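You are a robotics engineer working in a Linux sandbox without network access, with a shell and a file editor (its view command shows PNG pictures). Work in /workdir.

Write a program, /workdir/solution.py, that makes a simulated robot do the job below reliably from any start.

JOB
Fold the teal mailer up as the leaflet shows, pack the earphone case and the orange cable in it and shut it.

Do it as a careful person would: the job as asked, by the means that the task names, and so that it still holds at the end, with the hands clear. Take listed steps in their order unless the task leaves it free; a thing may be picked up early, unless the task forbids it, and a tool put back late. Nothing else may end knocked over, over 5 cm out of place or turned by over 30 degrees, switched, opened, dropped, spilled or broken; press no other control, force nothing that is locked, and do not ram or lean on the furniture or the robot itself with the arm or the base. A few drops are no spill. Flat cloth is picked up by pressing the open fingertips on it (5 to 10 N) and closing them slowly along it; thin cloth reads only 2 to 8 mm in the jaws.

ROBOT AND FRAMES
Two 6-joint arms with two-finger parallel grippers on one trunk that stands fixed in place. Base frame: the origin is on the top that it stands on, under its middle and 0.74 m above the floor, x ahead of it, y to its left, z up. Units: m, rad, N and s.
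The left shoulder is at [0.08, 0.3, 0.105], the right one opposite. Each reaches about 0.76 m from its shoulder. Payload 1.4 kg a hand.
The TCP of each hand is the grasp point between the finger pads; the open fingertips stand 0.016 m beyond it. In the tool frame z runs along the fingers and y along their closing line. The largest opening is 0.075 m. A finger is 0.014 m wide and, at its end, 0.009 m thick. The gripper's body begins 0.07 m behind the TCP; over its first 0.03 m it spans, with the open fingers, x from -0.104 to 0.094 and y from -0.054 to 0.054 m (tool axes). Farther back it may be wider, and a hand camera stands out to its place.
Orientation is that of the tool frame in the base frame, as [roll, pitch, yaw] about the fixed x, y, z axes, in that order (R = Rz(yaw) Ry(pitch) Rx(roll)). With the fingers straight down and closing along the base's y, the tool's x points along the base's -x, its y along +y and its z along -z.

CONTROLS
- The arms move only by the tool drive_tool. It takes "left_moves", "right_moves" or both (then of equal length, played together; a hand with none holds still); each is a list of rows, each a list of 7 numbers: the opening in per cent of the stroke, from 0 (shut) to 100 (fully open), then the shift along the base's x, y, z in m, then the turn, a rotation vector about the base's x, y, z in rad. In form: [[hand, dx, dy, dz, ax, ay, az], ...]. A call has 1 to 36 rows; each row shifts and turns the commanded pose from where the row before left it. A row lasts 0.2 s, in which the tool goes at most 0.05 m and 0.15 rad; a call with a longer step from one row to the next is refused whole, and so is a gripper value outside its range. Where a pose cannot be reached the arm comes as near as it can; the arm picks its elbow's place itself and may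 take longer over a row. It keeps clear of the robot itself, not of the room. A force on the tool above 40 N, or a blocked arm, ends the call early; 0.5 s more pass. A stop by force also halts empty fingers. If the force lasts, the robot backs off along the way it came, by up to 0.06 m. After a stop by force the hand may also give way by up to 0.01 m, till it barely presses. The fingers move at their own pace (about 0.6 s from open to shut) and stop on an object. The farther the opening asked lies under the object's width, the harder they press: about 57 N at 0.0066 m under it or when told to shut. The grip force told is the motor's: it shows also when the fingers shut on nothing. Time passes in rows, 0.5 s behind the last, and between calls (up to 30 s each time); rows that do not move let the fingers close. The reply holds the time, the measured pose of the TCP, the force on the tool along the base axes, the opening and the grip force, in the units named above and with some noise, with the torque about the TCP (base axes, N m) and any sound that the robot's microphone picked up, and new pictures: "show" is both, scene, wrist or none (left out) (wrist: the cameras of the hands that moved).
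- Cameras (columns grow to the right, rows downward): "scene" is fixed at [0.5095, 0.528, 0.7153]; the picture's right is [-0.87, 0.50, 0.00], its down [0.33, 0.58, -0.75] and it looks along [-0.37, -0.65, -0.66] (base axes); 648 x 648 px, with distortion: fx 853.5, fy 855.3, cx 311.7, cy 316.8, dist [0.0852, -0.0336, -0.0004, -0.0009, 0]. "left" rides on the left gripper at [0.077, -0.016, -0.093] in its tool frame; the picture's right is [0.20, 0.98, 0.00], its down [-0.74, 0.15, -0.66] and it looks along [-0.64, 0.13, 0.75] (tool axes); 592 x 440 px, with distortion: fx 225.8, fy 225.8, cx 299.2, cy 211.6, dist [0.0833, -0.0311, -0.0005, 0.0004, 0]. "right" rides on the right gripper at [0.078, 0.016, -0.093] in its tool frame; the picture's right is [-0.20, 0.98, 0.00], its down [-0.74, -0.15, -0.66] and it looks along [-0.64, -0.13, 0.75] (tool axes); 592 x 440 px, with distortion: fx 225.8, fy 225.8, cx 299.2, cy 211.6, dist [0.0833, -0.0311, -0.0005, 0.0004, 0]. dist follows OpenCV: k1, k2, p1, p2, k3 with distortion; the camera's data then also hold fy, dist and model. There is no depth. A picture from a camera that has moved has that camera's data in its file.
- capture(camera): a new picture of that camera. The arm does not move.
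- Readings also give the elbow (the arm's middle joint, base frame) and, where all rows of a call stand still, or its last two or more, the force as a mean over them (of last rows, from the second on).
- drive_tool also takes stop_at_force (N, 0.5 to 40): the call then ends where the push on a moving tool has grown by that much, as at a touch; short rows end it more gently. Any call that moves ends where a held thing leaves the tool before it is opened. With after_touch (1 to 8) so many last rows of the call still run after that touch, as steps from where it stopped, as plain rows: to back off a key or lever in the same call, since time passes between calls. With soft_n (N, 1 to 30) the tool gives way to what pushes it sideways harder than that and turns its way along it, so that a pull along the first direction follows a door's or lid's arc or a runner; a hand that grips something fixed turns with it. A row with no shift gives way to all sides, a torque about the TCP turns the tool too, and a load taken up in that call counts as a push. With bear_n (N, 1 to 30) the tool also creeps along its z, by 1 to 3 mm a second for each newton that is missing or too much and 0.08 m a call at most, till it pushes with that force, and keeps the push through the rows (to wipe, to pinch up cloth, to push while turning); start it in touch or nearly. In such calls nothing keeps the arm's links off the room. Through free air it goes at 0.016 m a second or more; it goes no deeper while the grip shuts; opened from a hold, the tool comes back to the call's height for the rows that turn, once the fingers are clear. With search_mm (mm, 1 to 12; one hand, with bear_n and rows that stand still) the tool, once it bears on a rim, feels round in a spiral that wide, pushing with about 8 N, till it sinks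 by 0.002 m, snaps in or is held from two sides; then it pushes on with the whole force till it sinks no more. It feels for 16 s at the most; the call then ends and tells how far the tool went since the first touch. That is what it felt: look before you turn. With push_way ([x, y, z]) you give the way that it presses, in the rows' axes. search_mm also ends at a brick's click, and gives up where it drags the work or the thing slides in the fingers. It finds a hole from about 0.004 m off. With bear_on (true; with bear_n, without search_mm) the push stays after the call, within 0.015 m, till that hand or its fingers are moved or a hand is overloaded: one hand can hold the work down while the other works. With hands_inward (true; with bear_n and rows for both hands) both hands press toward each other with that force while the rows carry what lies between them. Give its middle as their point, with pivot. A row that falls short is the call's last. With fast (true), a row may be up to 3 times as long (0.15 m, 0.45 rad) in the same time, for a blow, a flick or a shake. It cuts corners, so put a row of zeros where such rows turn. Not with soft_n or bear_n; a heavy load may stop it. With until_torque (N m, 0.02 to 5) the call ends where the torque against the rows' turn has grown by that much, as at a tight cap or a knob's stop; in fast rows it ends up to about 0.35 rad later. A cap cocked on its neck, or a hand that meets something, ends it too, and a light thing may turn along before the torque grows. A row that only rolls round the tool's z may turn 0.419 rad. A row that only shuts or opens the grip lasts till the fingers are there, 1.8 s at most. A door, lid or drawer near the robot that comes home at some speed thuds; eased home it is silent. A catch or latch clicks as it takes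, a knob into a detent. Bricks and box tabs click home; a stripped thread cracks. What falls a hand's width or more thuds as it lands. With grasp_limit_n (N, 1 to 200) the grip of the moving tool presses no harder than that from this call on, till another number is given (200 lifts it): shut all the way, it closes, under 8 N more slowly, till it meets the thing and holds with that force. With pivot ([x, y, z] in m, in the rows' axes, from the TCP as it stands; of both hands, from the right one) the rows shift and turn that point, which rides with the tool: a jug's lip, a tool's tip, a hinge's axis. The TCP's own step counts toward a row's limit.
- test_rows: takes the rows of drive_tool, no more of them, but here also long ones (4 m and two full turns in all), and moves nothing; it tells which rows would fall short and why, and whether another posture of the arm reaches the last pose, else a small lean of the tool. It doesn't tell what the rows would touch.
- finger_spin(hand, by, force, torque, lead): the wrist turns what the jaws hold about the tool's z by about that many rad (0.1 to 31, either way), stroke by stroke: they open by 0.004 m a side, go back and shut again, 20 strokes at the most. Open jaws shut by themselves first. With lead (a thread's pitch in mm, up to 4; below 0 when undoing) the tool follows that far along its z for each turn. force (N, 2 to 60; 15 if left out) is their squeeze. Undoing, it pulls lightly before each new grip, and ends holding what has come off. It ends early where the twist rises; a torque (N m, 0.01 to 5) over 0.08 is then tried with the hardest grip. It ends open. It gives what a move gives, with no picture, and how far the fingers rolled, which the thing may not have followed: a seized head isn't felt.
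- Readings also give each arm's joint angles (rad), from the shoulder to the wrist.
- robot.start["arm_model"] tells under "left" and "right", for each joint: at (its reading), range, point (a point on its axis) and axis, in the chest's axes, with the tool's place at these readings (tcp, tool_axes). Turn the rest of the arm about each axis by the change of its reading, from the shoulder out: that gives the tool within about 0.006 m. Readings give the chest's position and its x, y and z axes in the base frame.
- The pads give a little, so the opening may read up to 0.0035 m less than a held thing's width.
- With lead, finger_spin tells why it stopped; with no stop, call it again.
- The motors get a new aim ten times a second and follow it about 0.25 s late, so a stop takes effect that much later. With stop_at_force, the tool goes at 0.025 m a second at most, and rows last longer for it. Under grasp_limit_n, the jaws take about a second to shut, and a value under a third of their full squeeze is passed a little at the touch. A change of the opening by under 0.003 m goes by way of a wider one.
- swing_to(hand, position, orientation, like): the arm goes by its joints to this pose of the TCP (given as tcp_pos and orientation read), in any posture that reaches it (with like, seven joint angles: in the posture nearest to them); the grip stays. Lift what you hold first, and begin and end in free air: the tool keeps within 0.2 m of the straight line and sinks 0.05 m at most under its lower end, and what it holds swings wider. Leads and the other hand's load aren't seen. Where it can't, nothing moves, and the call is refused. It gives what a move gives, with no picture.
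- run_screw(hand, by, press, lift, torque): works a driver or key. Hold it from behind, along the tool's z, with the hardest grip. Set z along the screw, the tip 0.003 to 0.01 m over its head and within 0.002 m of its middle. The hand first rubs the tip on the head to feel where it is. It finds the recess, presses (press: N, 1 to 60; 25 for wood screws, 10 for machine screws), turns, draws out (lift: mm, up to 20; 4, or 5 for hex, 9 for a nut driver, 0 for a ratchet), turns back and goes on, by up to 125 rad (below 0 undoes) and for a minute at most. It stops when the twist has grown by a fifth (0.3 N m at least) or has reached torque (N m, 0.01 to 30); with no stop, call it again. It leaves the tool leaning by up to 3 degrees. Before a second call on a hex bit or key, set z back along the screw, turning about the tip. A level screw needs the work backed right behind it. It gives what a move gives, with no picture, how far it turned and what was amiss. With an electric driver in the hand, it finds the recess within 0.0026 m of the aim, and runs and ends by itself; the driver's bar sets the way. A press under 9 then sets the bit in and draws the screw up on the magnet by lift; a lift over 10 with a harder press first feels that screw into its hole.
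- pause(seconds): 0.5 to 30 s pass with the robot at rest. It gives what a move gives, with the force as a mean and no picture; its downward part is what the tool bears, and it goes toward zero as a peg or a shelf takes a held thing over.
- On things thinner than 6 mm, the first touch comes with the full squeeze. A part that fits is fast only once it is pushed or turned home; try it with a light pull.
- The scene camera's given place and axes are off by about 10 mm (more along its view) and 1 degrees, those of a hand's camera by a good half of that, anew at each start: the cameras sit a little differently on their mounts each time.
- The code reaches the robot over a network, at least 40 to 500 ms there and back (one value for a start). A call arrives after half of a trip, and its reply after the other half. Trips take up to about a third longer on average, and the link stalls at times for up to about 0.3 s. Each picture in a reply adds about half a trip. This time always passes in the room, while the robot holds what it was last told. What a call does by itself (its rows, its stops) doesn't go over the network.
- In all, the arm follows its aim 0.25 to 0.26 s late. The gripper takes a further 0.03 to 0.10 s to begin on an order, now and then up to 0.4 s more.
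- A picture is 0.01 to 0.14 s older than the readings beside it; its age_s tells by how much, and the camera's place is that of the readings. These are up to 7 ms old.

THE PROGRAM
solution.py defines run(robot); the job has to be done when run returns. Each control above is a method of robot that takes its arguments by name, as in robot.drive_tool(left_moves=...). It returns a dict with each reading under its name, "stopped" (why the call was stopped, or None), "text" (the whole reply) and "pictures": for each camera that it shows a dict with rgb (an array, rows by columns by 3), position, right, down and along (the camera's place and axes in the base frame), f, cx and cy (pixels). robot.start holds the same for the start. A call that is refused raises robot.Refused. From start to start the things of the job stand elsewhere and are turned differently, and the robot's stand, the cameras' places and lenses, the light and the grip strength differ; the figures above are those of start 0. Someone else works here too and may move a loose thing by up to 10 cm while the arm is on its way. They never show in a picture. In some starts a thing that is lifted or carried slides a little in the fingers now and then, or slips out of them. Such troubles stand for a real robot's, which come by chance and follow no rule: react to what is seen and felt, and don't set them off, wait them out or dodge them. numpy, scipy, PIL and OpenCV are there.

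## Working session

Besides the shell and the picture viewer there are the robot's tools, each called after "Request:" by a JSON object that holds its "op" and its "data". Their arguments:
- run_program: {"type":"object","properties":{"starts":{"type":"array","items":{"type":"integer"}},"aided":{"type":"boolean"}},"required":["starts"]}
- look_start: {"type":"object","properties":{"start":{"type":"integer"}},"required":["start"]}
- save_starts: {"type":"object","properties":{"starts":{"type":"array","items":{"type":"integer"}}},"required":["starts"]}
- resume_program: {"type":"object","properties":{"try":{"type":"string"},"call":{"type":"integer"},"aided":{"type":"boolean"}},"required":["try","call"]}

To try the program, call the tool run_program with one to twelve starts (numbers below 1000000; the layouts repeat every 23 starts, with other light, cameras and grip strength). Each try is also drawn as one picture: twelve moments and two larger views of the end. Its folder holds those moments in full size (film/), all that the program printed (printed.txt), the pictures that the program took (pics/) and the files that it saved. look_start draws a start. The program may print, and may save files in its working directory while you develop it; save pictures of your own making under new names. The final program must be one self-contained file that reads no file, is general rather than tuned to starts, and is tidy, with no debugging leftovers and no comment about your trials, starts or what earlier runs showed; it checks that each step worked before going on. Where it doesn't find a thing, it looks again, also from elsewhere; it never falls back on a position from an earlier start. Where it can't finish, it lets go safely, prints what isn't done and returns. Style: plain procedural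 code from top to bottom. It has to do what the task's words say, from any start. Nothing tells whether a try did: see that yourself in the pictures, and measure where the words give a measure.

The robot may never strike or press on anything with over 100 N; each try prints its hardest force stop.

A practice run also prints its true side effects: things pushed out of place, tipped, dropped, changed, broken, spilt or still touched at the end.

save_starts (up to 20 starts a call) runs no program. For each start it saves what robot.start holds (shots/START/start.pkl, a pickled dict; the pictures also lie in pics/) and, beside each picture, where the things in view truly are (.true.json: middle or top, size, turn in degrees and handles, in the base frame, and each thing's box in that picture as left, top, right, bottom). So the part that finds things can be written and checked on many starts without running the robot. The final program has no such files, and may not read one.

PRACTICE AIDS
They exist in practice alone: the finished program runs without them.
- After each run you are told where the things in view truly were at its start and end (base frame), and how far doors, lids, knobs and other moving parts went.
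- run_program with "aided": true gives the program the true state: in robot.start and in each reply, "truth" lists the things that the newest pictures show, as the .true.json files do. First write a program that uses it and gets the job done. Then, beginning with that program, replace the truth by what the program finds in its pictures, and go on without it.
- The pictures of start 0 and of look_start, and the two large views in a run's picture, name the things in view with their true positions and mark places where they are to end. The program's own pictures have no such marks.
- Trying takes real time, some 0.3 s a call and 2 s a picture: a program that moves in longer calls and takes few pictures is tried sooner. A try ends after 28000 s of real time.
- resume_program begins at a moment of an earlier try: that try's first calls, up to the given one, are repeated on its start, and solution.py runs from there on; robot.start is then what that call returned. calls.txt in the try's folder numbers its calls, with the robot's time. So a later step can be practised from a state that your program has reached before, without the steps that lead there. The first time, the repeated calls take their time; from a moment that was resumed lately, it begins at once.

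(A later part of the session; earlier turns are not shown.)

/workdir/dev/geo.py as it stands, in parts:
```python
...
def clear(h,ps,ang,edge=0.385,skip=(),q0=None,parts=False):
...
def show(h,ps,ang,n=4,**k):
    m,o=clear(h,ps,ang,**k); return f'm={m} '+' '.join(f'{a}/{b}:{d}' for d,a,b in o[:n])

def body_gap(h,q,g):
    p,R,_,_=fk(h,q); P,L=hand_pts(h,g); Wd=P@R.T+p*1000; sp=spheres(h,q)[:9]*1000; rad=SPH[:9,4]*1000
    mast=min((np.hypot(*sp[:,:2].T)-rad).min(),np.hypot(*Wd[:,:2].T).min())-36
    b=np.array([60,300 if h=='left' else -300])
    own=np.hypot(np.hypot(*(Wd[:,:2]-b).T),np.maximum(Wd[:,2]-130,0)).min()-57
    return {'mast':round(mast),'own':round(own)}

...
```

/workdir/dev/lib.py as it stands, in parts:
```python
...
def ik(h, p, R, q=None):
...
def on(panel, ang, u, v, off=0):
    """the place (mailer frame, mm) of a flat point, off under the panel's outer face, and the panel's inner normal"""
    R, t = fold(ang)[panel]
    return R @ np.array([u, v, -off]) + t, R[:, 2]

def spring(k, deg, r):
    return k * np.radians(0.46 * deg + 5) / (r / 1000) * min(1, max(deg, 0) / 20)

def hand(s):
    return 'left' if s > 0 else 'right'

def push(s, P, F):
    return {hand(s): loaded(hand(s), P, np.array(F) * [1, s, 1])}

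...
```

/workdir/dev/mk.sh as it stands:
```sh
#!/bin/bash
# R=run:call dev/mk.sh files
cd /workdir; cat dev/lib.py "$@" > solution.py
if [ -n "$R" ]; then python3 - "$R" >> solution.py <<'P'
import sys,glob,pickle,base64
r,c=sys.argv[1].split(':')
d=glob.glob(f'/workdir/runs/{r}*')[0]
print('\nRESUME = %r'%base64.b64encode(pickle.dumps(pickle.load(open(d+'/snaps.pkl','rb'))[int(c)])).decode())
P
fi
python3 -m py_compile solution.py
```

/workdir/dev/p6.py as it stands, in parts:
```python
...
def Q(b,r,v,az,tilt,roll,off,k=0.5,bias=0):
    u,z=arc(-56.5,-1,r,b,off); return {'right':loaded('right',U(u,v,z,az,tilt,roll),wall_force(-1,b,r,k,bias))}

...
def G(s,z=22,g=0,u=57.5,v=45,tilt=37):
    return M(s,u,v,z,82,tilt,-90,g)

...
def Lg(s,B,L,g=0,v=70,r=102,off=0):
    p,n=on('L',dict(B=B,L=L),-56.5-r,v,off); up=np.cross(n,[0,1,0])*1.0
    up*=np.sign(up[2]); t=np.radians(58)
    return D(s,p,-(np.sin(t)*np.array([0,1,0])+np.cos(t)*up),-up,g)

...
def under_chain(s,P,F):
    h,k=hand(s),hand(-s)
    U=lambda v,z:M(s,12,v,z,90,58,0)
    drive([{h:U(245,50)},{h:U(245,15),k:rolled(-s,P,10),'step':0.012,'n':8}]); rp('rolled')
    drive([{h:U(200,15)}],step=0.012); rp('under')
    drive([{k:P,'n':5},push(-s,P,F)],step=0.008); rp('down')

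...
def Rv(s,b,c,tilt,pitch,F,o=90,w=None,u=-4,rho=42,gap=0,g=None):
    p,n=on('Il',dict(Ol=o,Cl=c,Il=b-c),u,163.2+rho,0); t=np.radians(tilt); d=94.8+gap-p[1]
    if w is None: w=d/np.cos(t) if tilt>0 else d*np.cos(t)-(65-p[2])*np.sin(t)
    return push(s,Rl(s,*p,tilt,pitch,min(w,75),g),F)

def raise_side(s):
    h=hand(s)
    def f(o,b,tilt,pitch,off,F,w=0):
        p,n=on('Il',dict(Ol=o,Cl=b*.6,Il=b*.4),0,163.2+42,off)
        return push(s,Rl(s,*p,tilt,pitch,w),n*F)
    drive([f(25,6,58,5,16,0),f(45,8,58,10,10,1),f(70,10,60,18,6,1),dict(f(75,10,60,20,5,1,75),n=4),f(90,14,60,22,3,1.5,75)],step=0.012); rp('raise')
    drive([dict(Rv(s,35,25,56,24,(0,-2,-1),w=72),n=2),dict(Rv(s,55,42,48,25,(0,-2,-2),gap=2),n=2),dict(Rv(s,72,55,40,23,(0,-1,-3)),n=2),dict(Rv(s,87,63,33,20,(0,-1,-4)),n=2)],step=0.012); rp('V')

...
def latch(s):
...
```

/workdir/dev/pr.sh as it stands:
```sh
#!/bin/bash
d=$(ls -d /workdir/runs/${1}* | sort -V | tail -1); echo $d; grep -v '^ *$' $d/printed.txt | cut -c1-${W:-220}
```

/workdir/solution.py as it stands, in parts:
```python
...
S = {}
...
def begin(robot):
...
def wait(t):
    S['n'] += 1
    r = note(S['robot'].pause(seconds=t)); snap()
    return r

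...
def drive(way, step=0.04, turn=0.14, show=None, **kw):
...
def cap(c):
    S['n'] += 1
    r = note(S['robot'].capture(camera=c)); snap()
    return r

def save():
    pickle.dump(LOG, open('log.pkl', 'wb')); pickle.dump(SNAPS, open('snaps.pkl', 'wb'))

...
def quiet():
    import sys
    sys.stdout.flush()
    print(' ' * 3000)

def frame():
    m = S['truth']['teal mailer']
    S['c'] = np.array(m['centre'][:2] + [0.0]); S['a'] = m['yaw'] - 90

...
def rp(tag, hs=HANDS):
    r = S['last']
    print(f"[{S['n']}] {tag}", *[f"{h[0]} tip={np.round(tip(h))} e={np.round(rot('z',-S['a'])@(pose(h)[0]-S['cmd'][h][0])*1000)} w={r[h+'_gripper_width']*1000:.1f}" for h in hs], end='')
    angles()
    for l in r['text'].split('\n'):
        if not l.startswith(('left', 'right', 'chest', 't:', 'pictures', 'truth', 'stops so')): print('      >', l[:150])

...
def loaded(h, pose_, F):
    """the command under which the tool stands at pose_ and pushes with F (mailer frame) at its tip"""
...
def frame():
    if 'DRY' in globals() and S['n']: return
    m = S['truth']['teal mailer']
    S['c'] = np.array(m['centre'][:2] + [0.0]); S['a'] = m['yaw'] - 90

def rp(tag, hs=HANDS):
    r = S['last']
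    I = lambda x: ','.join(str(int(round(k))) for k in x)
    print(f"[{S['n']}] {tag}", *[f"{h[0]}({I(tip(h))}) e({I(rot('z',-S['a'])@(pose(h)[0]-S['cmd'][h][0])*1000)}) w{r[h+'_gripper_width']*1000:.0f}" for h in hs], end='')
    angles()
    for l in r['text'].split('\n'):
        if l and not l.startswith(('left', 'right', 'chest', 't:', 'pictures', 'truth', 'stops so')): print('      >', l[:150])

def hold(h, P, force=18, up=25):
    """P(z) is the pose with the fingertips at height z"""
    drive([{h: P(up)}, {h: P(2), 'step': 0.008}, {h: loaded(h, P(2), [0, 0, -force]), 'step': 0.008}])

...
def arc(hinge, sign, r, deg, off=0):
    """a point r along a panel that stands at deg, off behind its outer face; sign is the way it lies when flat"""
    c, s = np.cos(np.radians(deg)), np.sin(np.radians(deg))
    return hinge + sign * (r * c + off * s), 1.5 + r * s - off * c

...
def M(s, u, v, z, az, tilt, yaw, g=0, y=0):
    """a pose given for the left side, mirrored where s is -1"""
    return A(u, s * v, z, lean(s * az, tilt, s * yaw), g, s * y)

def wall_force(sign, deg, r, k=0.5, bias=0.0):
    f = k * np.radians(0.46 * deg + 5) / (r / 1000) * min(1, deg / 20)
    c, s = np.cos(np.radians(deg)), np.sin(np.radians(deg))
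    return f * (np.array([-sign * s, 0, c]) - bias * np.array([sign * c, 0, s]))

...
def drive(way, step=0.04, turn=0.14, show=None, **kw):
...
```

```bash
cd /workdir; cat > dev/p7.py <<'E'

def back_out():
    drive([Q(122,100,86,90,64,78,-3,0.2),Q(100,102,88,90,66,75,0,0),Q(88,105,90,90,66,68,5,0),Q(80,108,95,92,66,65,12,0),Q(80,108,170,95,66,65,12,0)],step=0.012); rp('out')

def back_press():
    def P(b,az,tilt,off,k=0.45,v=50,r=48):
        u,z=arc(-56.5,-1,r,b,off); return {'right':loaded('right',M(-1,u,v,z,az,tilt,-90),wall_force(-1,b,r,k))}
    drive([{'right':M(-1,-85,200,90,110,55,-60)},{'right':M(-1,-95,160,48,135,55,-90)},{'right':M(-1,-95,50,46,140,55,-90)}],step=0.025); rp('behind',['right'])
    drive([P(85,140,55,9,0.1),P(105,140,48,9,0.2),P(125,135,38,8,0.3),P(140,130,30,7),P(155,125,25,6,0.55)],step=0.012); rp('pressed'); wait(12); rp('held')
    drive([P(135,130,30,8,0),P(110,140,48,10,0),P(85,140,55,12,0),{'right':M(-1,-90,50,46,140,55,-90)}],step=0.015); rp('let go')
    drive([{'right':M(-1,-90,165,48,135,55,-90)},{'right':M(-1,-20,210,100,92,40,-30)}],step=0.025)
    H2=lambda z:M(1,14,112,z,88,54,0)
    drive([{'left':H2(4),'step':0.015},{'left':H2(25)}]); rp('off')

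def front_wall():
    frame(); S['ang']=dict(B=88)
    H=lambda z:M(1,-14,-15,z,100,30,-85)
    H=lambda z:M(1,-8,-15,z,95,32,-88)
    def P(f,az,tilt,r,off,k=0.45):
        u,z=arc(56.5,1,r,f,off); return loaded('right',M(-1,u,35,z,az,tilt,0),wall_force(1,f,r,k))
    drive([{'right':M(-1,100,150,70,100,35,0),'left':M(1,30,100,40,92,42,-45)},{'left':M(1,14,40,30,94,34,-82)},{'right':M(-1,138,50,20,88,62,0),'left':H(25)}]); hold('left',H,22); rp('hold'); S['ang']=None
    drive([{'right':M(-1,136,35,-28,88,62,0)},{'right':M(-1,110,35,-28,74,64,0)}],step=0.02); rp('under',['right'])
    drive([{'right':P(*a)} for a in ((0,74,64,54,22),(30,75,64,52,13),(60,75,62,50,9),(90,72,58,50,9))],step=0.012); rp('fold 90')
    drive([{'right':P(*a)} for a in ((115,72,54,48,9),(135,75,50,48,8),(155,77,48,48,7,0.5))],step=0.012); rp('fold',['right']); wait(12); rp('held')
    drive([{'right':P(f,80,47,r,off,0)} for f,r,off in ((135,48,10),(110,48,12),(85,48,14),(80,90,14))],step=0.015); rp('back')
    drive([{'left':H(4),'step':0.015},{'left':M(1,10,40,60,92,36,-85)},{'left':M(1,20,150,90,90,40,-90),'right':G(-1,95,100,72)}]); rp('off')
E
cat > dev/m.py <<'E'

def run(robot):
    begin(robot); S['ang']=None
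    wait(6); back_out(); back_press(); front_wall(); cap('scene')
    save(); quiet()
E
R=036:17 dev/mk.sh dev/p6.py dev/p7.py dev/m.py; python3 dev/dry.py 16; grep -n "def run" -A25 runs/036*/solution.py | cut -c1-250; grep -n "def run" -A25 runs/037*/solution.py | cut -c1-250; dev/pr.sh 037
```

```text
dry ok
486:def run(robot):
487-    begin(robot)
488-    back_wall2(); front_wall()
489-    H=lambda z:M(1,-14,-15,z,100,30,-85)
490-    S['ang']=dict(B=76,F=76,Wr=10)
491-    drive([{'left':H(4),'step':0.015},{'left':H(30)},{'left':M(1,5,60,80,92,30,-80)},{'left':M(1,20,150,90,90,38,-85),'right':G(-1,95,100,75)}]); rp('off'); frame()
492-    pinch_front(-1); S['ang']['F']=86
493-    front_ear(1); S['ang']['EFl']=80
494-    unpinch(-1); drive([{'right':G(-1,95,0,60,130)}]); frame()
495-    pinch_front(1)
496-    front_ear(-1); S['ang']['EFr']=80
497-    S['c']=S['c']*[0,1,1]+[0.362,0,0]; drive([{'left':G(1)}],step=0.006); rp('shift'); frame()
498-    grip_lid(-1,S['truth']['back wall']['now'] if 'DRY' not in globals() else 76); S['ang']=None
499-    drive([push(-1,Lg(-1,89,0),(2,0,-18))],step=0.008); rp('upright')
500-    unpinch(1); rp('free'); frame(); S['ang']=dict(B=88,F=80,EFl=86,EFr=86)
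501-    back_ear(1); S['ang']['EBl']=86; frame()
502-    grip_lid(1,88); drive([push(1,Lg(1,89,0),(2,0,-18))],step=0.008); rp('both'); ungrip_lid(-1,88); frame()
503-    back_ear(-1); S['ang']=None; frame()
504-    drive([push(1,Lg(1,92,-12),(4,0,-22))],step=0.008); rp('stop'); frame()
505-    under_chain(-1); side_wall(-1)
506-    cap('scene')
507-    save(); quiet()
508-
509-RESUME = 'gASVohoAAAAAAAB9lCiMA2NtZJR9lCiMBGxlZnSUjBZudW1weS5fY29yZS5tdWx0aWFycmF5lIwMX3JlY29uc3RydWN0lJOUjAVudW1weZSMB25kYXJyYXmUk5RLAIWUQwFilIeUUpQoSwFLA4WUaAeMBWR0eXBllJOUjAJmOJSJiIeUUpQoSwOMATyUTk5OSv////9K/////0sAdJRiiUMYmbKmK+wp1T//oYSpUrTD
487:def run(robot):
488-    begin(robot); S['ang']=None
489-    drive([{'right':G(-1,100,100,60,120)}]); pinch_front(-1); ungrip_lid(1,80)
490-    S['c']=S['c']*[0,1,1]+[0.318,0,0]; drive([{'right':G(-1),'left':M(1,0,220,100,90,50,-40)}],step=0.006); rp('shift'); frame()
491-    under_chain(1,G(-1),(0,0,-14)); side_wall(1)
492-    cap('scene')
493-    save(); quiet()
494-
495-RESUME = 'gASVHhsAAAAAAAB9lCiMA2NtZJR9lCiMBGxlZnSUjBZudW1weS5fY29yZS5tdWx0aWFycmF5lIwMX3JlY29uc3RydWN0lJOUjAVudW1weZSMB25kYXJyYXmUk5RLAIWUQwFilIeUUpQoSwFLA4WUaAeMBWR0eXBllJOUjAJmOJSJiIeUUpQoSwOMATyUTk5OSv////9K/////0sAdJRiiUMY4HvWnGtJ0j9EB6A2pBzD
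/workdir/runs/037_start16
[55] pinch r(61,-43,21) e(3,2,-1) w3   [365, 23, 2] 88.0 0 B=86 EBl=89 EBr=89 EFl=85 EFr=90 F=87
[56] ungrip l(-80,149,131) e(2,-1,-3) w45   [364, 22, 2] 90.0 0 B=72 EBl=89 EBr=89 EFl=85 EFr=90 F=88
[57] shift l(0,218,99) e(0,-2,-1) w0 r(59,-43,21) e(2,1,-1) w2   [316, 20, 2] 91.0 0 B=66 EBl=89 EBr=89 EFl=85 EFr=90 F=88
[58] rolled l(13,244,15) e(1,-1,0) w0 r(55,-50,27) e(-2,0,-3) w2   [309, 16, 16] 95.0 8 B=66 EBl=89 EBr=89 EFl=85 EFr=90 F=88 Or=8
[59] under l(13,201,14) e(1,1,-1) w0 r(55,-50,28) e(-2,0,-3) w2   [309, 16, 16] 95.0 8 B=66 EBl=89 EBr=89 EFl=85 EFr=90 F=88 Or=8
[60] down l(13,201,14) e(1,1,-1) w0 r(55,-47,19) e(21,30,41) w2   [312, 18, 2] 95.0 0 B=65 Cl=6 EBl=89 EBr=89 EFl=85 EFr=90 F=88 Il=6 Ol=11
[61] raise l(14,133,104) e(3,3,-6) w0 r(56,-47,19) e(21,30,41) w2   [312, 18, 2] 95.0 0 B=65 Cl=7 EBl=89 EBr=89 EFl=87 EFr=90 F=88 Il=6 Ol=66
[62] open l(14,107,85) e(3,-1,1) w75 r(56,-47,19) e(21,30,41) w2   [312, 18, 2] 95.0 0 B=65 Cl=7 EBl=89 EBr=89 EFl=90 EFr=90 F=88 Il=6 Ol=89
[63] curl l(13,76,64) e(3,1,3) w75 r(56,-47,19) e(21,30,41) w2   [312, 18, 2] 95.0 0 B=65 Cl=41 EBl=94 EBr=89 EFl=90 EFr=90 F=88 Il=13 Ol=90
[64] roll l(12,71,49) e(1,3,5) w62 r(56,-47,19) e(21,30,41) w2   [312, 18, 2] 95.0 0 B=65 Cl=61 EBl=100 EBr=89 EFl=92 EFr=90 F=88 Il=30 Ol=90
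[65] roll l(11,75,35) e(-3,11,6) w43 r(56,-47,19) e(21,30,41) w2   [312, 18, 2] 95.0 0 B=65 Cl=37 EBl=93 EBr=89 EFl=92 EFr=90 F=88 Il=94 Ol=90
[66] roll l(9,81,35) e(-8,20,13) w30 r(56,-47,19) e(21,30,41) w2   [312, 18, 2] 95.0 0 B=65 Cl=32 EBl=90 EBr=89 EFl=90 EFr=90 F=88 Il=113 Ol=90
[67] roll l(11,77,47) e(-6,9,30) w34 r(56,-51,20) e(22,26,42) w2   [312, 16, 6] 95.0 3 B=65 Cl=26 EBl=92 EBr=89 EFl=101 EFr=90 F=88 Il=111 Ol=91 Or=4
[68] shut l(12,82,41) e(-3,2,21) w28 r(57,-52,18) e(22,25,41) w2   [313, 16, 2] 95.0 0 B=65 Cl=26 EBl=89 EBr=89 EFl=90 EFr=90 F=88 Il=114 Ol=90DRY call 26 near l:L/body=-1@14 l:Wl/body=3@13 l:T/arm=-4@15
DRY call 27 near l:T/arm=-27@15 l:L/body=-1@0 l:B/body=-1@6 l:EBl/cam=-1@5 l:Wl/cam=3@5 l:table/fing=-48@16 l:base/fing=-1@7 l:L/arm=-21@16 l:B/fing=-1@11 l:Wl/body=1@12 l:Wl/arm=-5@16 l:EBl/body=-1@15
```

```bash
cd /workdir; cat > /tmp/s1.py <<'E'
import sys; sys.path.insert(0,'/workdir/dev')
from geo import *
S['c']=np.array([0.341,0.03,0])
for B in (70,):
    res=[]
    for v in (50,70):
      for az in (135,150,165):
        for tilt in (55,62,68):
          for yaw in (0,-30,-60,-90,-120):
            u,z=arc(-56.5,-1,50,B,10)
            P=M(-1,u,v,z,az,tilt,yaw)
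            m,o=clear('right',P,dict(B=B,Wr=14,F=88),parts=True)
            if m<0.05: continue
            o=[x for x in o if not (x[2]=='fing' and x[0]>=0)]
            q=ik('right',*P[:2])[0]
            bg=min(body_gap('right',q,0).values())
            res.append((min(o[0][0],bg),v,az,tilt,yaw,m,o[0],bg))
    res.sort(key=lambda r:-r[0])
    print(B)
    for r in res[:12]: print('  ',r)
for B in (72,80,88):
  for a in ((-14,-15,100,30,-85),(-12,-15,90,30,-90),(-12,-15,80,30,-90),(-12,0,85,25,-90),(-12,20,85,35,-90)):
    print(B,a,show('left',M(1,a[0],a[1],2,*a[2:]),dict(B=B,F=147,Wr=10,EFl=-28,EFr=-28),skip=('base',),n=5))
E
time python3 /tmp/s1.py
```

```text
70
   (28, 70, 150, 68, -120, 0.23, (28, 'table', 'body'), 31)
   (23, 50, 150, 68, -120, 0.3, (26, 'L', 'body'), 23)
   (21, 70, 150, 62, -120, 0.3, (21, 'Wr', 'body'), 36)
   (21, 70, 165, 62, -90, 0.56, (24, 'L', 'body'), 21)
   (19, 70, 135, 68, -120, 0.08, (19, 'Wr', 'body'), 67)
   (16, 50, 150, 62, -120, 0.38, (16, 'L', 'body'), 30)
   (16, 70, 150, 62, -90, 0.34, (16, 'L', 'body'), 50)
   (16, 70, 165, 68, -90, 0.49, (27, 'table', 'body'), 16)
   (15, 70, 165, 62, -120, 0.52, (17, 'table', 'body'), 15)
   (14, 50, 135, 68, -120, 0.15, (14, 'Wr', 'body'), 60)
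   (14, 50, 150, 62, -90, 0.42, (14, 'L', 'body'), 44)
   (14, 70, 165, 55, -120, 0.6, (14, 'L', 'body'), 17)
72 (-14, -15, 100, 30, -85) m=1.05 L/body:1 F/fing:2 EBl/cam:4 B/body:8 table/fing:12
72 (-12, -15, 90, 30, -90) m=0.99 F/fing:0 L/body:12 table/fing:12 B/body:14 EBl/cam:20
72 (-12, -15, 80, 30, -90) m=0.87 F/fing:-1 table/fing:11 EFl/cam:15 L/body:20 B/body:23
72 (-12, 0, 85, 25, -90) m=0.85 F/fing:-1 table/fing:13 L/body:17 B/body:21 EFl/cam:24
72 (-12, 20, 85, 35, -90) m=0.99 F/fing:-1 table/fing:10 L/body:15 Wl/body:15 B/body:16
80 (-14, -15, 100, 30, -85) m=1.05 EBl/cam:-1 L/body:-1 T/arm:-1 F/fing:2 B/cam:4
80 (-12, -15, 90, 30, -90) m=0.99 F/fing:0 L/body:2 B/body:9 table/fing:12 EBl/cam:15
80 (-12, -15, 80, 30, -90) m=0.87 F/fing:-1 L/body:10 table/fing:11 EFl/cam:15 B/body:16
80 (-12, 0, 85, 25, -90) m=0.85 F/fing:-1 L/body:6 table/fing:13 B/body:15 EBl/cam:20
80 (-12, 20, 85, 35, -90) m=0.99 F/fing:-1 L/body:5 Wl/body:6 B/body:8 table/fing:10
88 (-14, -15, 100, 30, -85) m=1.05 T/arm:-27 L/arm:-3 EBl/cam:-1 Wl/cam:0 B/cam:1
88 (-12, -15, 90, 30, -90) m=0.99 T/arm:-14 L/body:-1 F/fing:0 B/body:8 EBl/cam:10
88 (-12, -15, 80, 30, -90) m=0.87 F/fing:-1 L/body:-1 T/arm:6 table/fing:11 B/body:12
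88 (-12, 0, 85, 25, -90) m=0.85 T/arm:-2 F/fing:-1 L/body:-1 table/fing:13 B/body:14
88 (-12, 20, 85, 35, -90) m=0.99 T/arm:-2 F/fing:-1 L/body:-1 Wl/body:-1 B/body:6
real	0m6.787s
user	0m6.106s
sys	0m0.437s
```

```bash
cd /workdir; cat > dev/p7.py <<'E'

def front_wall():
    frame(); S['ang']=dict(B=72)
    H=lambda z:M(1,-15,-15,z,92,30,-90)
    def P(f,az,tilt,r,off,k=0.45):
        u,z=arc(56.5,1,r,f,off); return loaded('right',M(-1,u,35,z,az,tilt,0),wall_force(1,f,r,k))
    drive([{'right':M(-1,100,150,70,100,35,0),'left':M(1,30,100,40,92,42,-45)},{'left':M(1,10,40,30,92,33,-82)},{'right':M(-1,138,50,20,88,62,0),'left':H(25)}]); hold('left',H,22); rp('hold'); S['ang']=None
    drive([{'right':M(-1,136,35,-28,88,62,0)},{'right':M(-1,110,35,-28,74,64,0)}],step=0.02); rp('under',['right'])
    drive([{'right':P(*a)} for a in ((0,74,64,54,22),(30,75,64,52,13),(60,75,62,50,9),(90,72,58,50,9))],step=0.012); rp('fold 90')
    drive([{'right':P(*a)} for a in ((115,72,54,48,9),(135,75,50,48,8),(155,77,48,48,7,0.5))],step=0.012); rp('fold',['right']); wait(12); rp('held')
    drive([{'right':P(f,80,47,r,off,0)} for f,r,off in ((135,48,10),(110,48,12),(85,48,14),(80,95,14))],step=0.015); rp('back')
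    S['ang']=dict(B=72,F=88)
    drive([{'left':H(4),'step':0.015},{'left':H(40)},{'left':M(1,0,60,85,90,34,-85)},{'left':M(1,0,150,95,90,45,-50),'right':M(-1,20,200,100,95,45,-30)}]); rp('off')

def back_press():
    frame()
    H=lambda z:M(1,-2,122,z,90,54,0)
    def P(b,az,tilt,off,k=0.45,v=60,r=48):
        u,z=arc(-56.5,-1,r,b,off); return {'right':loaded('right',M(-1,u,v,z,az,tilt,-90),wall_force(-1,b,r,k))}
    drive([{'left':M(1,-2,150,70,90,54,0),'right':M(-1,-85,200,70,125,58,-70)},{'left':H(25),'right':M(-1,-98,165,42,148,62,-90)}]); hold('left',H,24); rp('hold')
    drive([{'right':M(-1,-98,60,42,150,62,-90)}],step=0.025); rp('behind',['right']); S['ang']=None
    drive([P(72,150,62,9,0),P(90,145,56,9,0.1),P(108,140,48,9,0.2),P(125,135,38,8,0.3),P(140,130,30,7),P(155,125,25,6,0.55)],step=0.012); rp('pressed'); wait(12); rp('held')
    drive([P(135,130,32,8,0),P(110,140,48,10,0),P(85,145,56,12,0),{'right':M(-1,-88,60,46,145,58,-90)}],step=0.015); rp('let go')
    drive([{'right':M(-1,-88,170,48,140,58,-90)},{'right':M(-1,-40,210,100,100,45,-50)}],step=0.025)
    drive([{'left':H(4),'step':0.015},{'left':H(30)},{'left':M(1,0,160,95,90,45,-50)}]); rp('off')
E
cat > dev/m.py <<'E'

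def run(robot):
    begin(robot); S['ang']=None
    front_wall(); back_press(); cap('scene')
    save(); quiet()
E
R=036:19 dev/mk.sh dev/p6.py dev/p7.py dev/m.py; python3 dev/dry.py 16
```

```text
dry okDRY call 21 near l:L/body=-1@6 l:table/fing=-45@16 l:B/body=-1@7 l:base/fing=-1@7 l:EBl/cam=-1@8 l:B/fing=-1@12 l:Wl/body=0@15
DRY call 27 near l:table/fing=-37@0 l:B/body=-1@0 l:B/fing=-1@0 l:EBl/cam=-1@0 l:L/body=-1@0 l:base/fing=-1@0 l:Wl/body=1@0
DRY call 29 near l:Ol/fing=-1@3 l:table/fing=-70@14 l:Cl/fing=-1@4 l:Il/fing=-1@5 l:Il/body=-1@12
```

Request:
{"op": "resume_program", "data": {"try": "036_start16", "call": 19, "aided": true}}

```text
start 16: the program ran to its end; ended at 124 s after 17 calls; force stops 0; side effects: none; picture: runs/054_start16/film.png
truly, at the start (base frame, m): teal mailer middle [0.182, -0.076, 0.002], turned 77.0 degrees; earphone case middle [0.148, 0.215, 0.01], turned 98.0 degrees; teal mailer inside top [0.179, -0.075, 0.003], turned 77.0 degrees; orange cable middle [0.228, -0.438, 0.009], turned 178.0 degrees; yellow cloth middle [0.181, -0.615, 0.006]; teal mailer right inner wall middle [0.226, 0.113, 0.002], turned to 0.0 degrees (shut 90.0, open 0.0); blue towel middle [-0.093, -0.617, 0.01]; teal mailer right wall top middle [0.218, 0.08, 0.002], turned to 0.0 degrees (shut 90.0, open 0.0); teal mailer left inner wall middle [0.139, -0.265, 0.002], turned to 0.0 degrees (shut 90.0, open 0.0); teal mailer right front ear middle [0.292, 0.017, 0.002], turned to -0.0 degrees (shut 90.0, open 0.0); teal mailer right outer wall middle [0.21, 0.046, 0.002], turned to -0.0 degrees (shut 90.0, open 0.0); teal mailer left wall top middle [0.147, -0.232, 0.002], turned to 0.0 degrees (shut 90.0, open 0.0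); teal mailer left front ear middle [0.241, -0.207, 0.002], turned to -0.0 degrees (shut 90.0, open 0.0); teal mailer left outer wall middle [0.155, -0.198, 0.002], turned to -0.0 degrees (shut 90.0, open 0.0); teal mailer right back ear middle [0.123, 0.056, 0.002], turned to 0.0 degrees (shut 90.0, open 0.0); teal mailer left back ear middle [0.072, -0.169, 0.002], turned to 0.0 degrees (shut 90.0, open 0.0)
truly, at the end (base frame, m): teal mailer middle [0.342, 0.024, 0.002], turned 90.0 degrees; earphone case middle [0.148, 0.215, 0.01], turned 98.0 degrees; teal mailer inside top [0.338, 0.024, 0.003], turned 90.0 degrees; orange cable middle [0.228, -0.438, 0.009], turned 178.0 degrees; teal mailer right lid wing middle [0.281, 0.129, 0.12], turned to 0.0 degrees (shut 90.0, open 0.0); teal mailer right inner wall middle [0.342, 0.218, 0.002], turned to -0.0 degrees (shut 90.0, open 0.0); teal mailer right wall top middle [0.342, 0.184, 0.002], turned to 0.6 degrees (shut 90.0, open 0.0); teal mailer right outer wall middle [0.342, 0.149, 0.002], turned to -0.0 degrees (shut 90.0, open 0.0); teal mailer right back ear middle [0.279, 0.138, 0.031], turned to -13.1 degrees (shut 90.0, open 0.0); teal mailer right front ear middle [0.407, 0.138, 0.031], turned to -16.6 degrees (shut 90.0, open 0.0); teal mailer left lid wing middle [0.286, -0.081, 0.12], turned to 13.6 degrees (shut 90.0, open 0.0); teal mailer left inner wall middle [0.342, -0.17, 0.002], turned to 0.0 degrees (shut 90.0, open 0.0); teal mailer left back ear middle [0.278, -0.09, 0.031], turned to -13.1 degrees (shut 90.0, open 0.0); teal mailer left wall top middle [0.342, -0.136, 0.002], turned to -0.0 degrees (shut 90.0, open 0.0); teal mailer left outer wall middle [0.342, -0.101, 0.002],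 turned to 0.0 degrees (shut 90.0, open 0.0); teal mailer left front ear middle [0.406, -0.09, 0.031], turned to -16.6 degrees (shut 90.0, open 0.0)
truly, parts that move: teal mailer right inner wall turns from 90 (shut) to 0 (open) degrees: 0 at the start, 0 to 0 on the way, -0 at the end; teal mailer right wall top turns from 90 (shut) to 0 (open) degrees: 0 at the start, 0 to 0.6 on the way, 0.6 at the end; teal mailer left inner wall turns from 90 (shut) to 0 (open) degrees: 0 at the start, 0 to 0 on the way, 0 at the end; teal mailer right front ear turns from 90 (shut) to 0 (open) degrees: -0 at the start, -34.8 to 0.4 on the way, -16.6 at the end; teal mailer right outer wall turns from 90 (shut) to 0 (open) degrees: -0 at the start, -0.1 to 0.9 on the way, -0 at the end; teal mailer left wall top turns from 90 (shut) to 0 (open) degrees: 0 at the start, 0 to 0 on the way, -0 at the end; teal mailer left front ear turns from 90 (shut) to 0 (open) degrees: -0 at the start, -34.8 to -0 on the way, -16.6 at the end; teal mailer left outer wall turns from 90 (shut) to 0 (open) degrees: -0 at the start, -0 to -0 on the way, 0 at the end
```

```bash
cd /workdir; dev/pr.sh
```

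```text
/workdir/runs/054_start16
[21] hold l(-17,-7,-3) e(46,-53,52) w0 r(134,-52,22) e(-4,-2,2) w0   [342, 28, 2] 90.0 0 B=72 F=-2 Wr=14
[22] under r(122,-37,-24) e(11,-2,4) w0   [342, 28, 2] 90.0 0 B=72 Wr=14
[23] fold 90 l(-18,-8,-3) e(46,-53,52) w0 r(53,-35,48) e(15,-4,-6) w0   [342, 28, 2] 90.0 0 B=72 F=103 Wr=14
[24] fold r(24,-37,25) e(43,23,47) w0   [342, 28, 2] 90.0 0 B=72 EFl=-19 EFr=-19 F=144 Wr=14
[25] held l(-18,-8,-3) e(46,-53,52) w0 r(21,-38,22) e(41,23,45) w0   [341, 28, 2] 90.0 0 B=72 EFl=-35 EFr=-35 F=149 Wr=14
[26] back l(-18,-8,-3) e(46,-53,53) w0 r(85,-37,93) e(-2,-1,0) w0   [341, 28, 2] 90.0 0 B=72 EFl=-17 EFr=-17 F=88 Wr=14
[27] off l(-1,149,95) e(-1,-2,0) w0 r(23,-199,96) e(3,1,-4) w0   [342, 28, 2] 90.0 0 EFl=-17 EFr=-17 Wr=14
[29] hold l(1,122,7) e(10,-45,79) w0 r(-99,-164,42) e(-1,1,0) w0   [342, 25, 2] 89.0 0 EFl=-17 F=88 Wr=14
[30] behind r(-100,-63,42) e(-2,-3,0) w0   [342, 25, 2] 89.0 0 B=71 EFl=-17 F=88 Wr=14
[31] pressed l(1,122,7) e(10,-45,79) w0 r(-15,-67,30) e(-1,19,32) w0   [342, 25, 2] 90.0 0 B=142 EBl=-8 EBr=-8 EFl=-17 EFr=-17 Wr=14
[32] held l(2,122,7) e(10,-45,79) w0 r(-11,-67,26) e(2,19,27) w0   [342, 25, 2] 90.0 0 B=148 EBl=-28 EBr=-28 EFl=-17 EFr=-17 Wr=14
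[33] let go l(2,122,7) e(10,-46,79) w0 r(-88,-60,45) e(0,0,0) w0   [342, 25, 2] 90.0 0 B=88 EBl=-13 EBr=-13 EFl=-17 F=88 Wr=14
[35] off l(1,158,91) e(1,-2,-4) w0 r(-42,-212,98) e(-2,-1,-2) w0   [342, 24, 2] 90.0 0 EBl=-13 EBr=-13 EFl=-17 EFr=-17 Wr=14
```

```bash
cd /workdir; cat >> dev/p7.py <<'E'

def pinch_front(s):
    h=hand(s)
    drive([{h:G(s,85,100,57)},{h:G(s,22,100,57),'step':0.02},{h:G(s,22,45,57),'n':2}]+[{h:G(s,22,g)} for g in (36,28,21,15,10,5,0,0)]); rp('pinch',[h])

def unpinch(s):
    h=hand(s)
    drive([{h:G(s,22,g)} for g in (10,20,30,40)]+[{h:G(s,90,40)}])

def front_ear(s):
    h=hand(s)
    V=lambda u,v,z:M(s,u,v,z,90,39,-90)
    def P(f,rho=40,r=22,off=9,k=0.07):
        p,n=on('EFl',dict(F=89,EFl=f),56.5+r,90+rho,off)
        return push(s,V(*p),n*spring(k,f,rho))
    drive([{h:V(50,150,90)},{h:V(95,130,85)},{h:V(95,128,22)}]); rp('ready',[h])
    drive([P(-10,off=12),P(25),P(60),P(90),P(115),P(135),P(150)],step=0.012); rp('ear'); wait(2)
    drive([P(130,k=0),P(105,k=0),P(80,k=0,off=14),{h:V(15,130,30)}],step=0.02); rp('out',[h])

def back_ear(s,B=88):
    h=hand(s)
    def P(f,r=18,rho=38,off=8,k=0.07):
        p,n=on('EBl',dict(B=B,EBl=f),-56.5-r,90+rho,off)
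        return push(s,M(s,*p,90,55,-10),n*spring(k,f,rho))
    drive([{h:M(s,0,170,45,90,48,-60)},{h:M(s,-40,190,45,90,52,-30)},{h:M(s,-93,175,24,90,55,-10)},{h:M(s,-93,130,20,90,55,-10)}]); rp('ready',[h])
    drive([P(-10,off=14),P(25,off=11),P(60),P(90)],step=0.012); rp('ear')
    drive([P(115),P(135),P(150)],step=0.012); rp('ear'); wait(2)
    drive([P(130,k=0),P(105,k=0),P(80,k=0,off=14),{h:M(s,-10,150,50,90,55,-10)}],step=0.02); rp('out')
E
cat > dev/m.py <<'E'

def run(robot):
    begin(robot); frame(); S['ang']=dict(B=88,F=88,EFl=-17,EFr=-17,EBl=-13,EBr=-13,Wr=14)
    drive([{'left':G(1,95,100,57,90),'right':M(-1,20,190,100,90,42,-80)}])
    pinch_front(1); S['ang']=None; front_ear(-1); back_ear(-1)
    unpinch(1); drive([{'left':G(1,95,0,50,150),'right':M(-1,30,150,95,86,45,-60)},{'right':G(-1,95,100,57,90)}]); frame()
    pinch_front(-1); front_ear(1); back_ear(1)
    cap('scene')
    save(); quiet()
E
R=054:36 dev/mk.sh dev/p6.py dev/p7.py dev/m.py; python3 dev/dry.py 16
```

```text
dry okDRY call 38 near l:F/fing=-1@13
```

Request:
{"op": "resume_program", "data": {"try": "054_start16", "call": 36, "aided": true}}

```text
start 16: the program ran to its end; ended at 185 s after 24 calls; force stops 0; side effects: parcel front is still touched; picture: runs/055_start16/film.png
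truly, at the start (base frame, m): teal mailer middle [0.182, -0.076, 0.002], turned 77.0 degrees; earphone case middle [0.148, 0.215, 0.01], turned 98.0 degrees; teal mailer inside top [0.179, -0.075, 0.003], turned 77.0 degrees; orange cable middle [0.228, -0.438, 0.009], turned 178.0 degrees; yellow cloth middle [0.181, -0.615, 0.006]; teal mailer right inner wall middle [0.226, 0.113, 0.002], turned to 0.0 degrees (shut 90.0, open 0.0); blue towel middle [-0.093, -0.617, 0.01]; teal mailer right wall top middle [0.218, 0.08, 0.002], turned to 0.0 degrees (shut 90.0, open 0.0); teal mailer left inner wall middle [0.139, -0.265, 0.002], turned to 0.0 degrees (shut 90.0, open 0.0); teal mailer right front ear middle [0.292, 0.017, 0.002], turned to -0.0 degrees (shut 90.0, open 0.0); teal mailer right outer wall middle [0.21, 0.046, 0.002], turned to -0.0 degrees (shut 90.0, open 0.0); teal mailer left wall top middle [0.147, -0.232, 0.002], turned to 0.0 degrees (shut 90.0, open 0.0); teal mailer left front ear middle [0.241, -0.207, 0.002], turned to -0.0 degrees (shut 90.0, open 0.0); teal mailer left outer wall middle [0.155, -0.198, 0.002], turned to -0.0 degrees (shut 90.0, open 0.0); teal mailer right back ear middle [0.123, 0.056, 0.002], turned to 0.0 degrees (shut 90.0, open 0.0); teal mailer left back ear middle [0.072, -0.169, 0.002], turned to 0.0 degrees (shut 90.0, open 0.0)
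truly, at the end (base frame, m): teal mailer middle [0.345, 0.022, 0.002], turned 92.0 degrees; earphone case middle [0.148, 0.215, 0.01], turned 98.0 degrees; teal mailer inside top [0.341, 0.022, 0.003], turned 92.0 degrees; orange cable middle [0.228, -0.438, 0.009], turned 178.0 degrees; teal mailer left front ear middle [0.38, -0.071, 0.032], turned to 79.4 degrees (shut 90.0, open 0.0); teal mailer front wall middle [0.402, 0.024, 0.033], turned to 89.3 degrees (shut 90.0, open 0.0); teal mailer right wall top middle [0.341, 0.182, 0.002], turned to 0.6 degrees (shut 90.0, open 0.0); teal mailer right inner wall middle [0.34, 0.216, 0.002], turned to -0.0 degrees (shut 90.0, open 0.0); teal mailer right outer wall middle [0.342, 0.147, 0.002], turned to 0.3 degrees (shut 90.0, open 0.0); teal mailer right back ear middle [0.303, 0.116, 0.036], turned to 77.9 degrees (shut 90.0, open 0.0); teal mailer right front ear middle [0.375, 0.119, 0.032], turned to 76.9 degrees (shut 90.0, open 0.0); teal mailer left outer wall middle [0.349, -0.103, 0.002], turned to 0.1 degrees (shut 90.0, open 0.0); teal mailer left back ear middle [0.309, -0.073, 0.037], turned to 80.8 degrees (shut 90.0, open 0.0); teal mailer right lid wing middle [0.26, 0.126, 0.117], turned to 0.0 degrees (shut 90.0, open 0.0); teal mailer left wall top middle [0.35, -0.137, 0.002], turned to -0.0 degrees (shut 90.0, open 0.0); teal mailer back wall middle [0.282, 0.021, 0.033], turned to 77.3 degrees (shut 90.0, open 0.0)
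truly, parts that move: teal mailer right inner wall turns from 90 (shut) to 0 (open) degrees: 0 at the start, 0 to 0 on the way, -0 at the end; teal mailer right wall top turns from 90 (shut) to 0 (open) degrees: 0 at the start, 0 to 0.6 on the way, 0.6 at the end; teal mailer left inner wall turns from 90 (shut) to 0 (open) degrees: 0 at the start, 0 to 0 on the way, -0 at the end; teal mailer right front ear turns from 90 (shut) to 0 (open) degrees: -0 at the start, -33.8 to 171.1 on the way, 76.9 at the end; teal mailer right outer wall turns from 90 (shut) to 0 (open) degrees: -0 at the start, -0.1 to 0.4 on the way, 0.3 at the end; teal mailer left wall top turns from 90 (shut) to 0 (open) degrees: 0 at the start, 0 to 0 on the way, -0 at the end; teal mailer left front ear turns from 90 (shut) to 0 (open) degrees: -0 at the start, -33.8 to 161.1 on the way, 79.4 at the end; teal mailer left outer wall turns from 90 (shut) to 0 (open) degrees: -0 at the start, -0 to 0.1 on the way, 0.1 at the end
```

```bash
cd /workdir; dev/pr.sh
```

```text
/workdir/runs/055_start16
[38] pinch l(57,45,22) e(0,0,0) w2   [342, 26, 2] 88.0 0 B=87 EBl=-13 EBr=-13 EFl=-16 EFr=-16 F=89 Wr=14
[39] ready r(95,-127,25) e(0,1,3) w0   [342, 26, 2] 88.0 0 B=87 EBl=-13 EFl=-16 EFr=-16 F=89
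[40] ear l(55,45,22) e(-2,0,0) w2 r(34,-61,27) e(-9,-7,-4) w0   [340, 27, 2] 88.0 0 B=86 EBl=-13 EBr=-13 EFl=-16 EFr=161 F=88 Wr=14
[42] out r(16,-127,30) e(1,3,0) w0   [340, 27, 2] 88.0 0 B=86 EBl=-13 EBr=-13 EFl=-16 EFr=90 F=88 Wr=14
[43] ready r(-95,-130,18) e(-2,0,-2) w0   [341, 27, 2] 88.0 0 B=86 EBl=-13 EBr=-13 EFl=-16 EFr=90 F=88 Wr=14
[44] ear l(58,46,22) e(1,1,0) w2 r(-22,-100,21) e(-3,-4,-2) w0   [344, 28, 2] 88.0 0 B=85 EBl=-13 EBr=72 EFl=-16 EFr=90 F=89 Wr=14
[45] ear l(58,46,22) e(1,1,0) w2 r(-37,-60,23) e(5,0,2) w0   [344, 28, 2] 88.0 0 B=72 EBr=145 EFl=-16 EFr=94 F=89 Wr=14
[47] out l(59,46,22) e(1,1,0) w2 r(-13,-148,46) e(-3,2,-4) w0   [344, 28, 2] 88.0 0 B=72 EBl=-13 EBr=81 EFl=-16 EFr=79 F=89 Wr=14
[50] pinch r(57,-44,23) e(0,1,1) w2   [341, 24, 2] 92.0 0 B=72 EBl=-13 EBr=81 EFl=-16 EFr=79 F=89
[51] ready l(98,130,25) e(3,2,3) w0   [341, 24, 2] 92.0 0 B=72 EBr=81 EFl=-16 EFr=79 F=89 Wr=14
[52] ear l(32,64,23) e(-11,9,-8) w0 r(57,-47,23) e(0,-2,1) w2   [342, 22, 2] 92.0 0 B=72 EBl=-13 EBr=81 EFl=171 EFr=79 F=88
[54] out l(16,129,28) e(1,-1,-2) w0   [342, 22, 2] 92.0 0 B=72 EBl=-13 EBr=81 EFl=97 EFr=79 F=88
[55] ready l(-93,131,19) e(0,1,-1) w0   [342, 22, 2] 92.0 0 B=72 EBl=-13 EBr=81 EFl=96 EFr=79 F=88
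[56] ear l(-23,97,21) e(-3,1,-2) w0 r(58,-47,23) e(1,-2,1) w2   [343, 22, 2] 92.0 0 B=84 EBl=79 EBr=81 EFl=96 EFr=79 F=89
[57] ear l(-34,60,21) e(7,1,-1) w0 r(58,-47,23) e(1,-2,1) w2   [342, 22, 2] 92.0 0 B=78 EBl=140 EBr=81 EFl=110 EFr=79 F=89
[59] out l(-14,147,52) e(-4,-3,2) w0 r(61,-46,23) e(3,-1,1) w2   [345, 22, 2] 92.0 0 B=77 EBl=78 EBr=81 EFl=77 EFr=79 F=89
```

```bash
cd /workdir; cat >> dev/p7.py <<'E'

def guide_lid(s):
    h=hand(s); P=lambda g,v=70,r=90,off=-5:Lg(s,90,0,g,v,r,off)
    drive([{h:P(100,150,125,4)},{h:P(100,off=4),'step':0.02},{h:P(50,off=-2),'n':3}]+[{h:P(g)} for g in (42,35,28,22,16,11,11)]); rp('guide')

def unguide(s):
    h=hand(s); P=lambda g,v=70,r=90,off=0:Lg(s,90,0,g,v,r,off)
    drive([{h:P(60),'n':3},{h:P(60,160,135)}]); rp('unguide',[h])
E
cat > dev/m.py <<'E'

def run(robot):
    begin(robot); S['ang']=None; s=1; h='left'
    S['c']=S['c']*[0,1,1]+[0.318,0,0]; drive([{'right':G(-1),'left':M(1,0,220,100,90,50,-40)}],step=0.006); rp('shift'); frame()
    under_chain(1,G(-1),(0,0,-14))
    raise_side(s)
    drive([{'right':G(-1)}],step=0.012); unpinch(-1); rp('free'); frame()
    drive([{'right':M(-1,30,150,110,88,50,-90,100)}]); guide_lid(-1); cap('scene')
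    drive([dict(Rv(s,108,88,25,14,(0,-1,-4)),n=2)]); rp('roll')
    drive([dict(Rv(s,130,100,14,10,(0,-1,-4)),n=2)]); rp('roll')
    latch(s)
    unguide(-1)
    cap('scene')
    save(); quiet()
E
R=055:60 dev/mk.sh dev/p6.py dev/p7.py dev/m.py; python3 dev/dry.py 16
```

```text
dry okDRY call 65 left margin -0.10 row 12 [ 0.02  0.59  1.52  1.64  0.6  -0.52]
DRY call 66 left margin 0.01 row 0 [ 0.14  0.67  1.51  1.52  0.6  -0.43]
DRY call 80 left margin -0.04 row 6 [0.58 0.62 1.18 1.57 1.63 0.57]
```

Request:
{"op": "resume_program", "data": {"try": "055_start16", "call": 60, "aided": true}}

```text
start 16: the program ran to its end; ended at 230 s after 22 calls; force stops 0; side effects: none; picture: runs/056_start16/film.png
truly, at the start (base frame, m): teal mailer middle [0.182, -0.076, 0.002], turned 77.0 degrees; earphone case middle [0.148, 0.215, 0.01], turned 98.0 degrees; teal mailer inside top [0.179, -0.075, 0.003], turned 77.0 degrees; orange cable middle [0.228, -0.438, 0.009], turned 178.0 degrees; yellow cloth middle [0.181, -0.615, 0.006]; teal mailer right inner wall middle [0.226, 0.113, 0.002], turned to 0.0 degrees (shut 90.0, open 0.0); blue towel middle [-0.093, -0.617, 0.01]; teal mailer right wall top middle [0.218, 0.08, 0.002], turned to 0.0 degrees (shut 90.0, open 0.0); teal mailer left inner wall middle [0.139, -0.265, 0.002], turned to 0.0 degrees (shut 90.0, open 0.0); teal mailer right front ear middle [0.292, 0.017, 0.002], turned to -0.0 degrees (shut 90.0, open 0.0); teal mailer right outer wall middle [0.21, 0.046, 0.002], turned to -0.0 degrees (shut 90.0, open 0.0); teal mailer left wall top middle [0.147, -0.232, 0.002], turned to 0.0 degrees (shut 90.0, open 0.0); teal mailer left front ear middle [0.241, -0.207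, 0.002], turned to -0.0 degrees (shut 90.0, open 0.0); teal mailer left outer wall middle [0.155, -0.198, 0.002], turned to -0.0 degrees (shut 90.0, open 0.0); teal mailer right back ear middle [0.123, 0.056, 0.002], turned to 0.0 degrees (shut 90.0, open 0.0); teal mailer left back ear middle [0.072, -0.169, 0.002], turned to 0.0 degrees (shut 90.0, open 0.0)
truly, at the end (base frame, m): teal mailer middle [0.315, 0.01, 0.002], turned 100.0 degrees; earphone case middle [0.148, 0.215, 0.01], turned 98.0 degrees; teal mailer inside top [0.311, 0.01, 0.003], turned 100.0 degrees; orange cable middle [0.228, -0.438, 0.009], turned 178.0 degrees; teal mailer right wall top middle [0.3, 0.099, 0.065], turned to 76.5 degrees (shut 90.0, open 0.0); teal mailer left lid wing middle [0.269, -0.104, 0.12], turned to 8.6 degrees (shut 90.0, open 0.0); teal mailer right front ear middle [0.335, 0.105, 0.034], turned to 89.5 degrees (shut 90.0, open 0.0); teal mailer right inner wall middle [0.301, 0.095, 0.035], turned to 102.6 degrees (shut 90.0, open 0.0); teal mailer right outer wall middle [0.3, 0.102, 0.033], turned to 89.7 degrees (shut 90.0, open 0.0); teal mailer right back ear middle [0.266, 0.093, 0.034], turned to 89.5 degrees (shut 90.0, open 0.0); teal mailer right lid wing middle [0.229, 0.102, 0.119], turned to -2.4 degrees (shut 90.0, open 0.0); teal mailer front wall middle [0.375, 0.02, 0.033], turned to 83.1 degrees (shut 90.0, open 0.0); teal mailer lid middle [0.248, -0.001, 0.119], turned to 0.7 degrees (shut 90.0, open 0.0); teal mailer left back ear middle [0.296, -0.088, 0.034], turned to 80.8 degrees (shut 90.0, open 0.0); teal mailer back wall middle [0.256, 0.0, 0.033], turned to 83.8 degrees (shut 90.0, open 0.0); teal mailer left wall top middle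 [0.342, -0.147, 0.002], turned to 0.8 degrees (shut 90.0, open 0.0)
truly, parts that move: teal mailer right inner wall turns from 90 (shut) to 0 (open) degrees: 0 at the start, 0 to 108.7 on the way, 102.6 at the end; teal mailer right wall top turns from 90 (shut) to 0 (open) degrees: 0 at the start, 0 to 98.1 on the way, 76.5 at the end; teal mailer left inner wall turns from 90 (shut) to 0 (open) degrees: 0 at the start, 0 to 0.5 on the way, 0.5 at the end; teal mailer right front ear turns from 90 (shut) to 0 (open) degrees: -0 at the start, -16.1 to 171.2 on the way, 89.5 at the end; teal mailer right outer wall turns from 90 (shut) to 0 (open) degrees: -0 at the start, -0 to 90.4 on the way, 89.7 at the end; teal mailer left wall top turns from 90 (shut) to 0 (open) degrees: 0 at the start, 0 to 0.9 on the way, 0.8 at the end; teal mailer left front ear turns from 90 (shut) to 0 (open) degrees: -0 at the start, -16.1 to 158.5 on the way, 72.7 at the end; teal mailer left outer wall turns from 90 (shut) to 0 (open) degrees: -0 at the start, -0 to 9.3 on the way, 0.6 at the end
```

```bash
cd /workdir; dev/pr.sh
```

```text
/workdir/runs/056_start16
[61] shift l(0,218,98) e(0,-2,-2) w0 r(60,-46,22) e(2,-1,0) w2   [318, 23, 2] 92.0 0 B=77 EBr=81 EFl=78 EFr=73 F=89 Wr=14
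[62] rolled l(12,244,15) e(0,-1,0) w0 r(54,-50,29) e(-4,0,-1) w2   [310, 18, 17] 96.0 9 B=77 EBr=81 EFl=78 EFr=73 F=89 Or=9 Wr=14
[63] under l(13,201,14) e(1,1,-1) w0 r(54,-50,29) e(-4,0,-1) w2   [310, 18, 17] 96.0 9 B=77 EBl=75 EBr=81 EFl=78 EFr=73 F=89 Or=9
[64] down l(13,201,14) e(1,1,-1) w0 r(55,-49,20) e(20,27,43) w2   [314, 17, 2] 96.0 0 B=77 Cl=4 EBl=75 EBr=81 EFl=78 EFr=73 F=89 Il=4 Ol=8
[65] raise l(1,102,82) e(0,0,0) w75 r(55,-49,20) e(20,27,43) w2   [314, 17, 2] 96.0 0 B=76 Cl=29 EBl=86 EBr=81 EFl=88 EFr=73 F=89 Il=8 Ol=79
[66] V l(-2,68,51) e(-3,-3,7) w59 r(55,-49,20) e(20,27,43) w2   [314, 17, 2] 96.0 0 B=78 Cl=68 EBl=99 EBr=81 EFl=90 EFr=73 F=89 Il=32 Ol=90
[68] free l(-2,68,51) e(-3,-4,7) w59 r(55,-45,86) e(-2,0,-4) w30   [314, 17, 2] 96.0 0 B=78 Cl=69 EBl=99 EBr=81 EFl=90 EFr=73 F=89 Il=32 Ol=90
[70] guide l(9,73,49) e(-2,-4,6) w59 r(-57,-70,92) e(-4,0,0) w8   [314, 18, 2] 96.0 0 B=86 Cl=71 EBl=90 EBr=81 EFl=90 EFr=73 F=89 Il=31 Ol=90 Wr=8
[72] roll l(5,73,35) e(4,1,3) w53 r(-57,-70,92) e(-4,0,0) w8   [314, 17, 2] 96.0 0 B=86 Cl=90 EBl=90 EBr=81 EFl=90 EFr=73 F=89 Il=30 Ol=90 Wl=-6 Wr=8
[73] roll l(2,79,34) e(2,5,10) w42 r(-58,-70,92) e(-4,0,1) w8   [313, 18, 2] 98.0 0 B=86 Cl=98 EBl=90 EBr=81 EFl=91 EFr=73 F=89 Il=32 L=-2 Ol=90 Wl=-15 Wr=7
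[74] deep l(1,92,55) e(0,11,37) w34   [311, 14, 9] 102.0 5 B=86 Cl=98 EBl=89 EBr=81 EFl=89 F=87 Il=64 L=-2 Ol=89 T=2 Wl=-2
[75] shut l(7,89,44) e(0,5,37) w11   [314, 10, 3] 101.0 1 B=86 Cl=71 EBl=90 EBr=81 EFl=90 F=85 Il=109 L=-3 Ol=90 T=3 Wl=-2 Wr=5
[76] light l(8,90,40) e(1,2,33) w12   [314, 10, 2] 100.0 0 B=86 Cl=72 EBl=90 EBr=81 EFl=90 F=85 Il=108 L=-4 Ol=90 T=4 Wl=-2 Wr=6
[77] down l(9,89,40) e(-8,7,50) w12   [314, 10, 2] 100.0 0 B=86 Cl=72 EBl=90 EBr=81 EFl=90 F=85 Il=108 L=-4 Ol=90 T=4 Wl=-2 Wr=6
[78] down l(8,90,36) e(-18,11,64) w12   [314, 10, 2] 100.0 0 B=86 Cl=75 EBl=90 EBr=81 EFl=90 F=85 Il=105 L=-4 Ol=90 T=4 Wl=-2 Wr=6
REACH ['left hand out of reach, approached as far as the arm can: row 7 (row 7: joint 4 at its end (1 is at the shoulder); short by 0.009 m and 0.0 rad)']
STOPPED None
[80] out l(18,85,86) e(0,0,0) w27   [315, 10, 2] 100.0 0 B=84 Cl=76 EBl=90 EBr=81 EFl=90 F=83 Il=103 Ol=90 Wl=-2 Wr=6
[81] unguide r(-60,-159,133) e(-2,2,-3) w45   [315, 10, 2] 100.0 0 B=84 Cl=76 EBl=90 EBr=81 EFl=90 F=83 Il=103 Ol=90 Wl=-2 Wr=9
```

```bash
cd /workdir; ls runs/056*/film; S=2 C=3 CROP=300,250,560,540 python3 dev/sheet.py @056 'film/0[5-9]*' 'film/10*'
```

```text
00_124s.png
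01_130s.png
02_139s.png
03_155s.png
04_164s.png
05_176s.png
06_185s.png
07_197s.png
08_208s.png
09_227s.png
10_230s.png
11_230s.png
/workdir/runs/056_start16 6 (1560, 1160)
```

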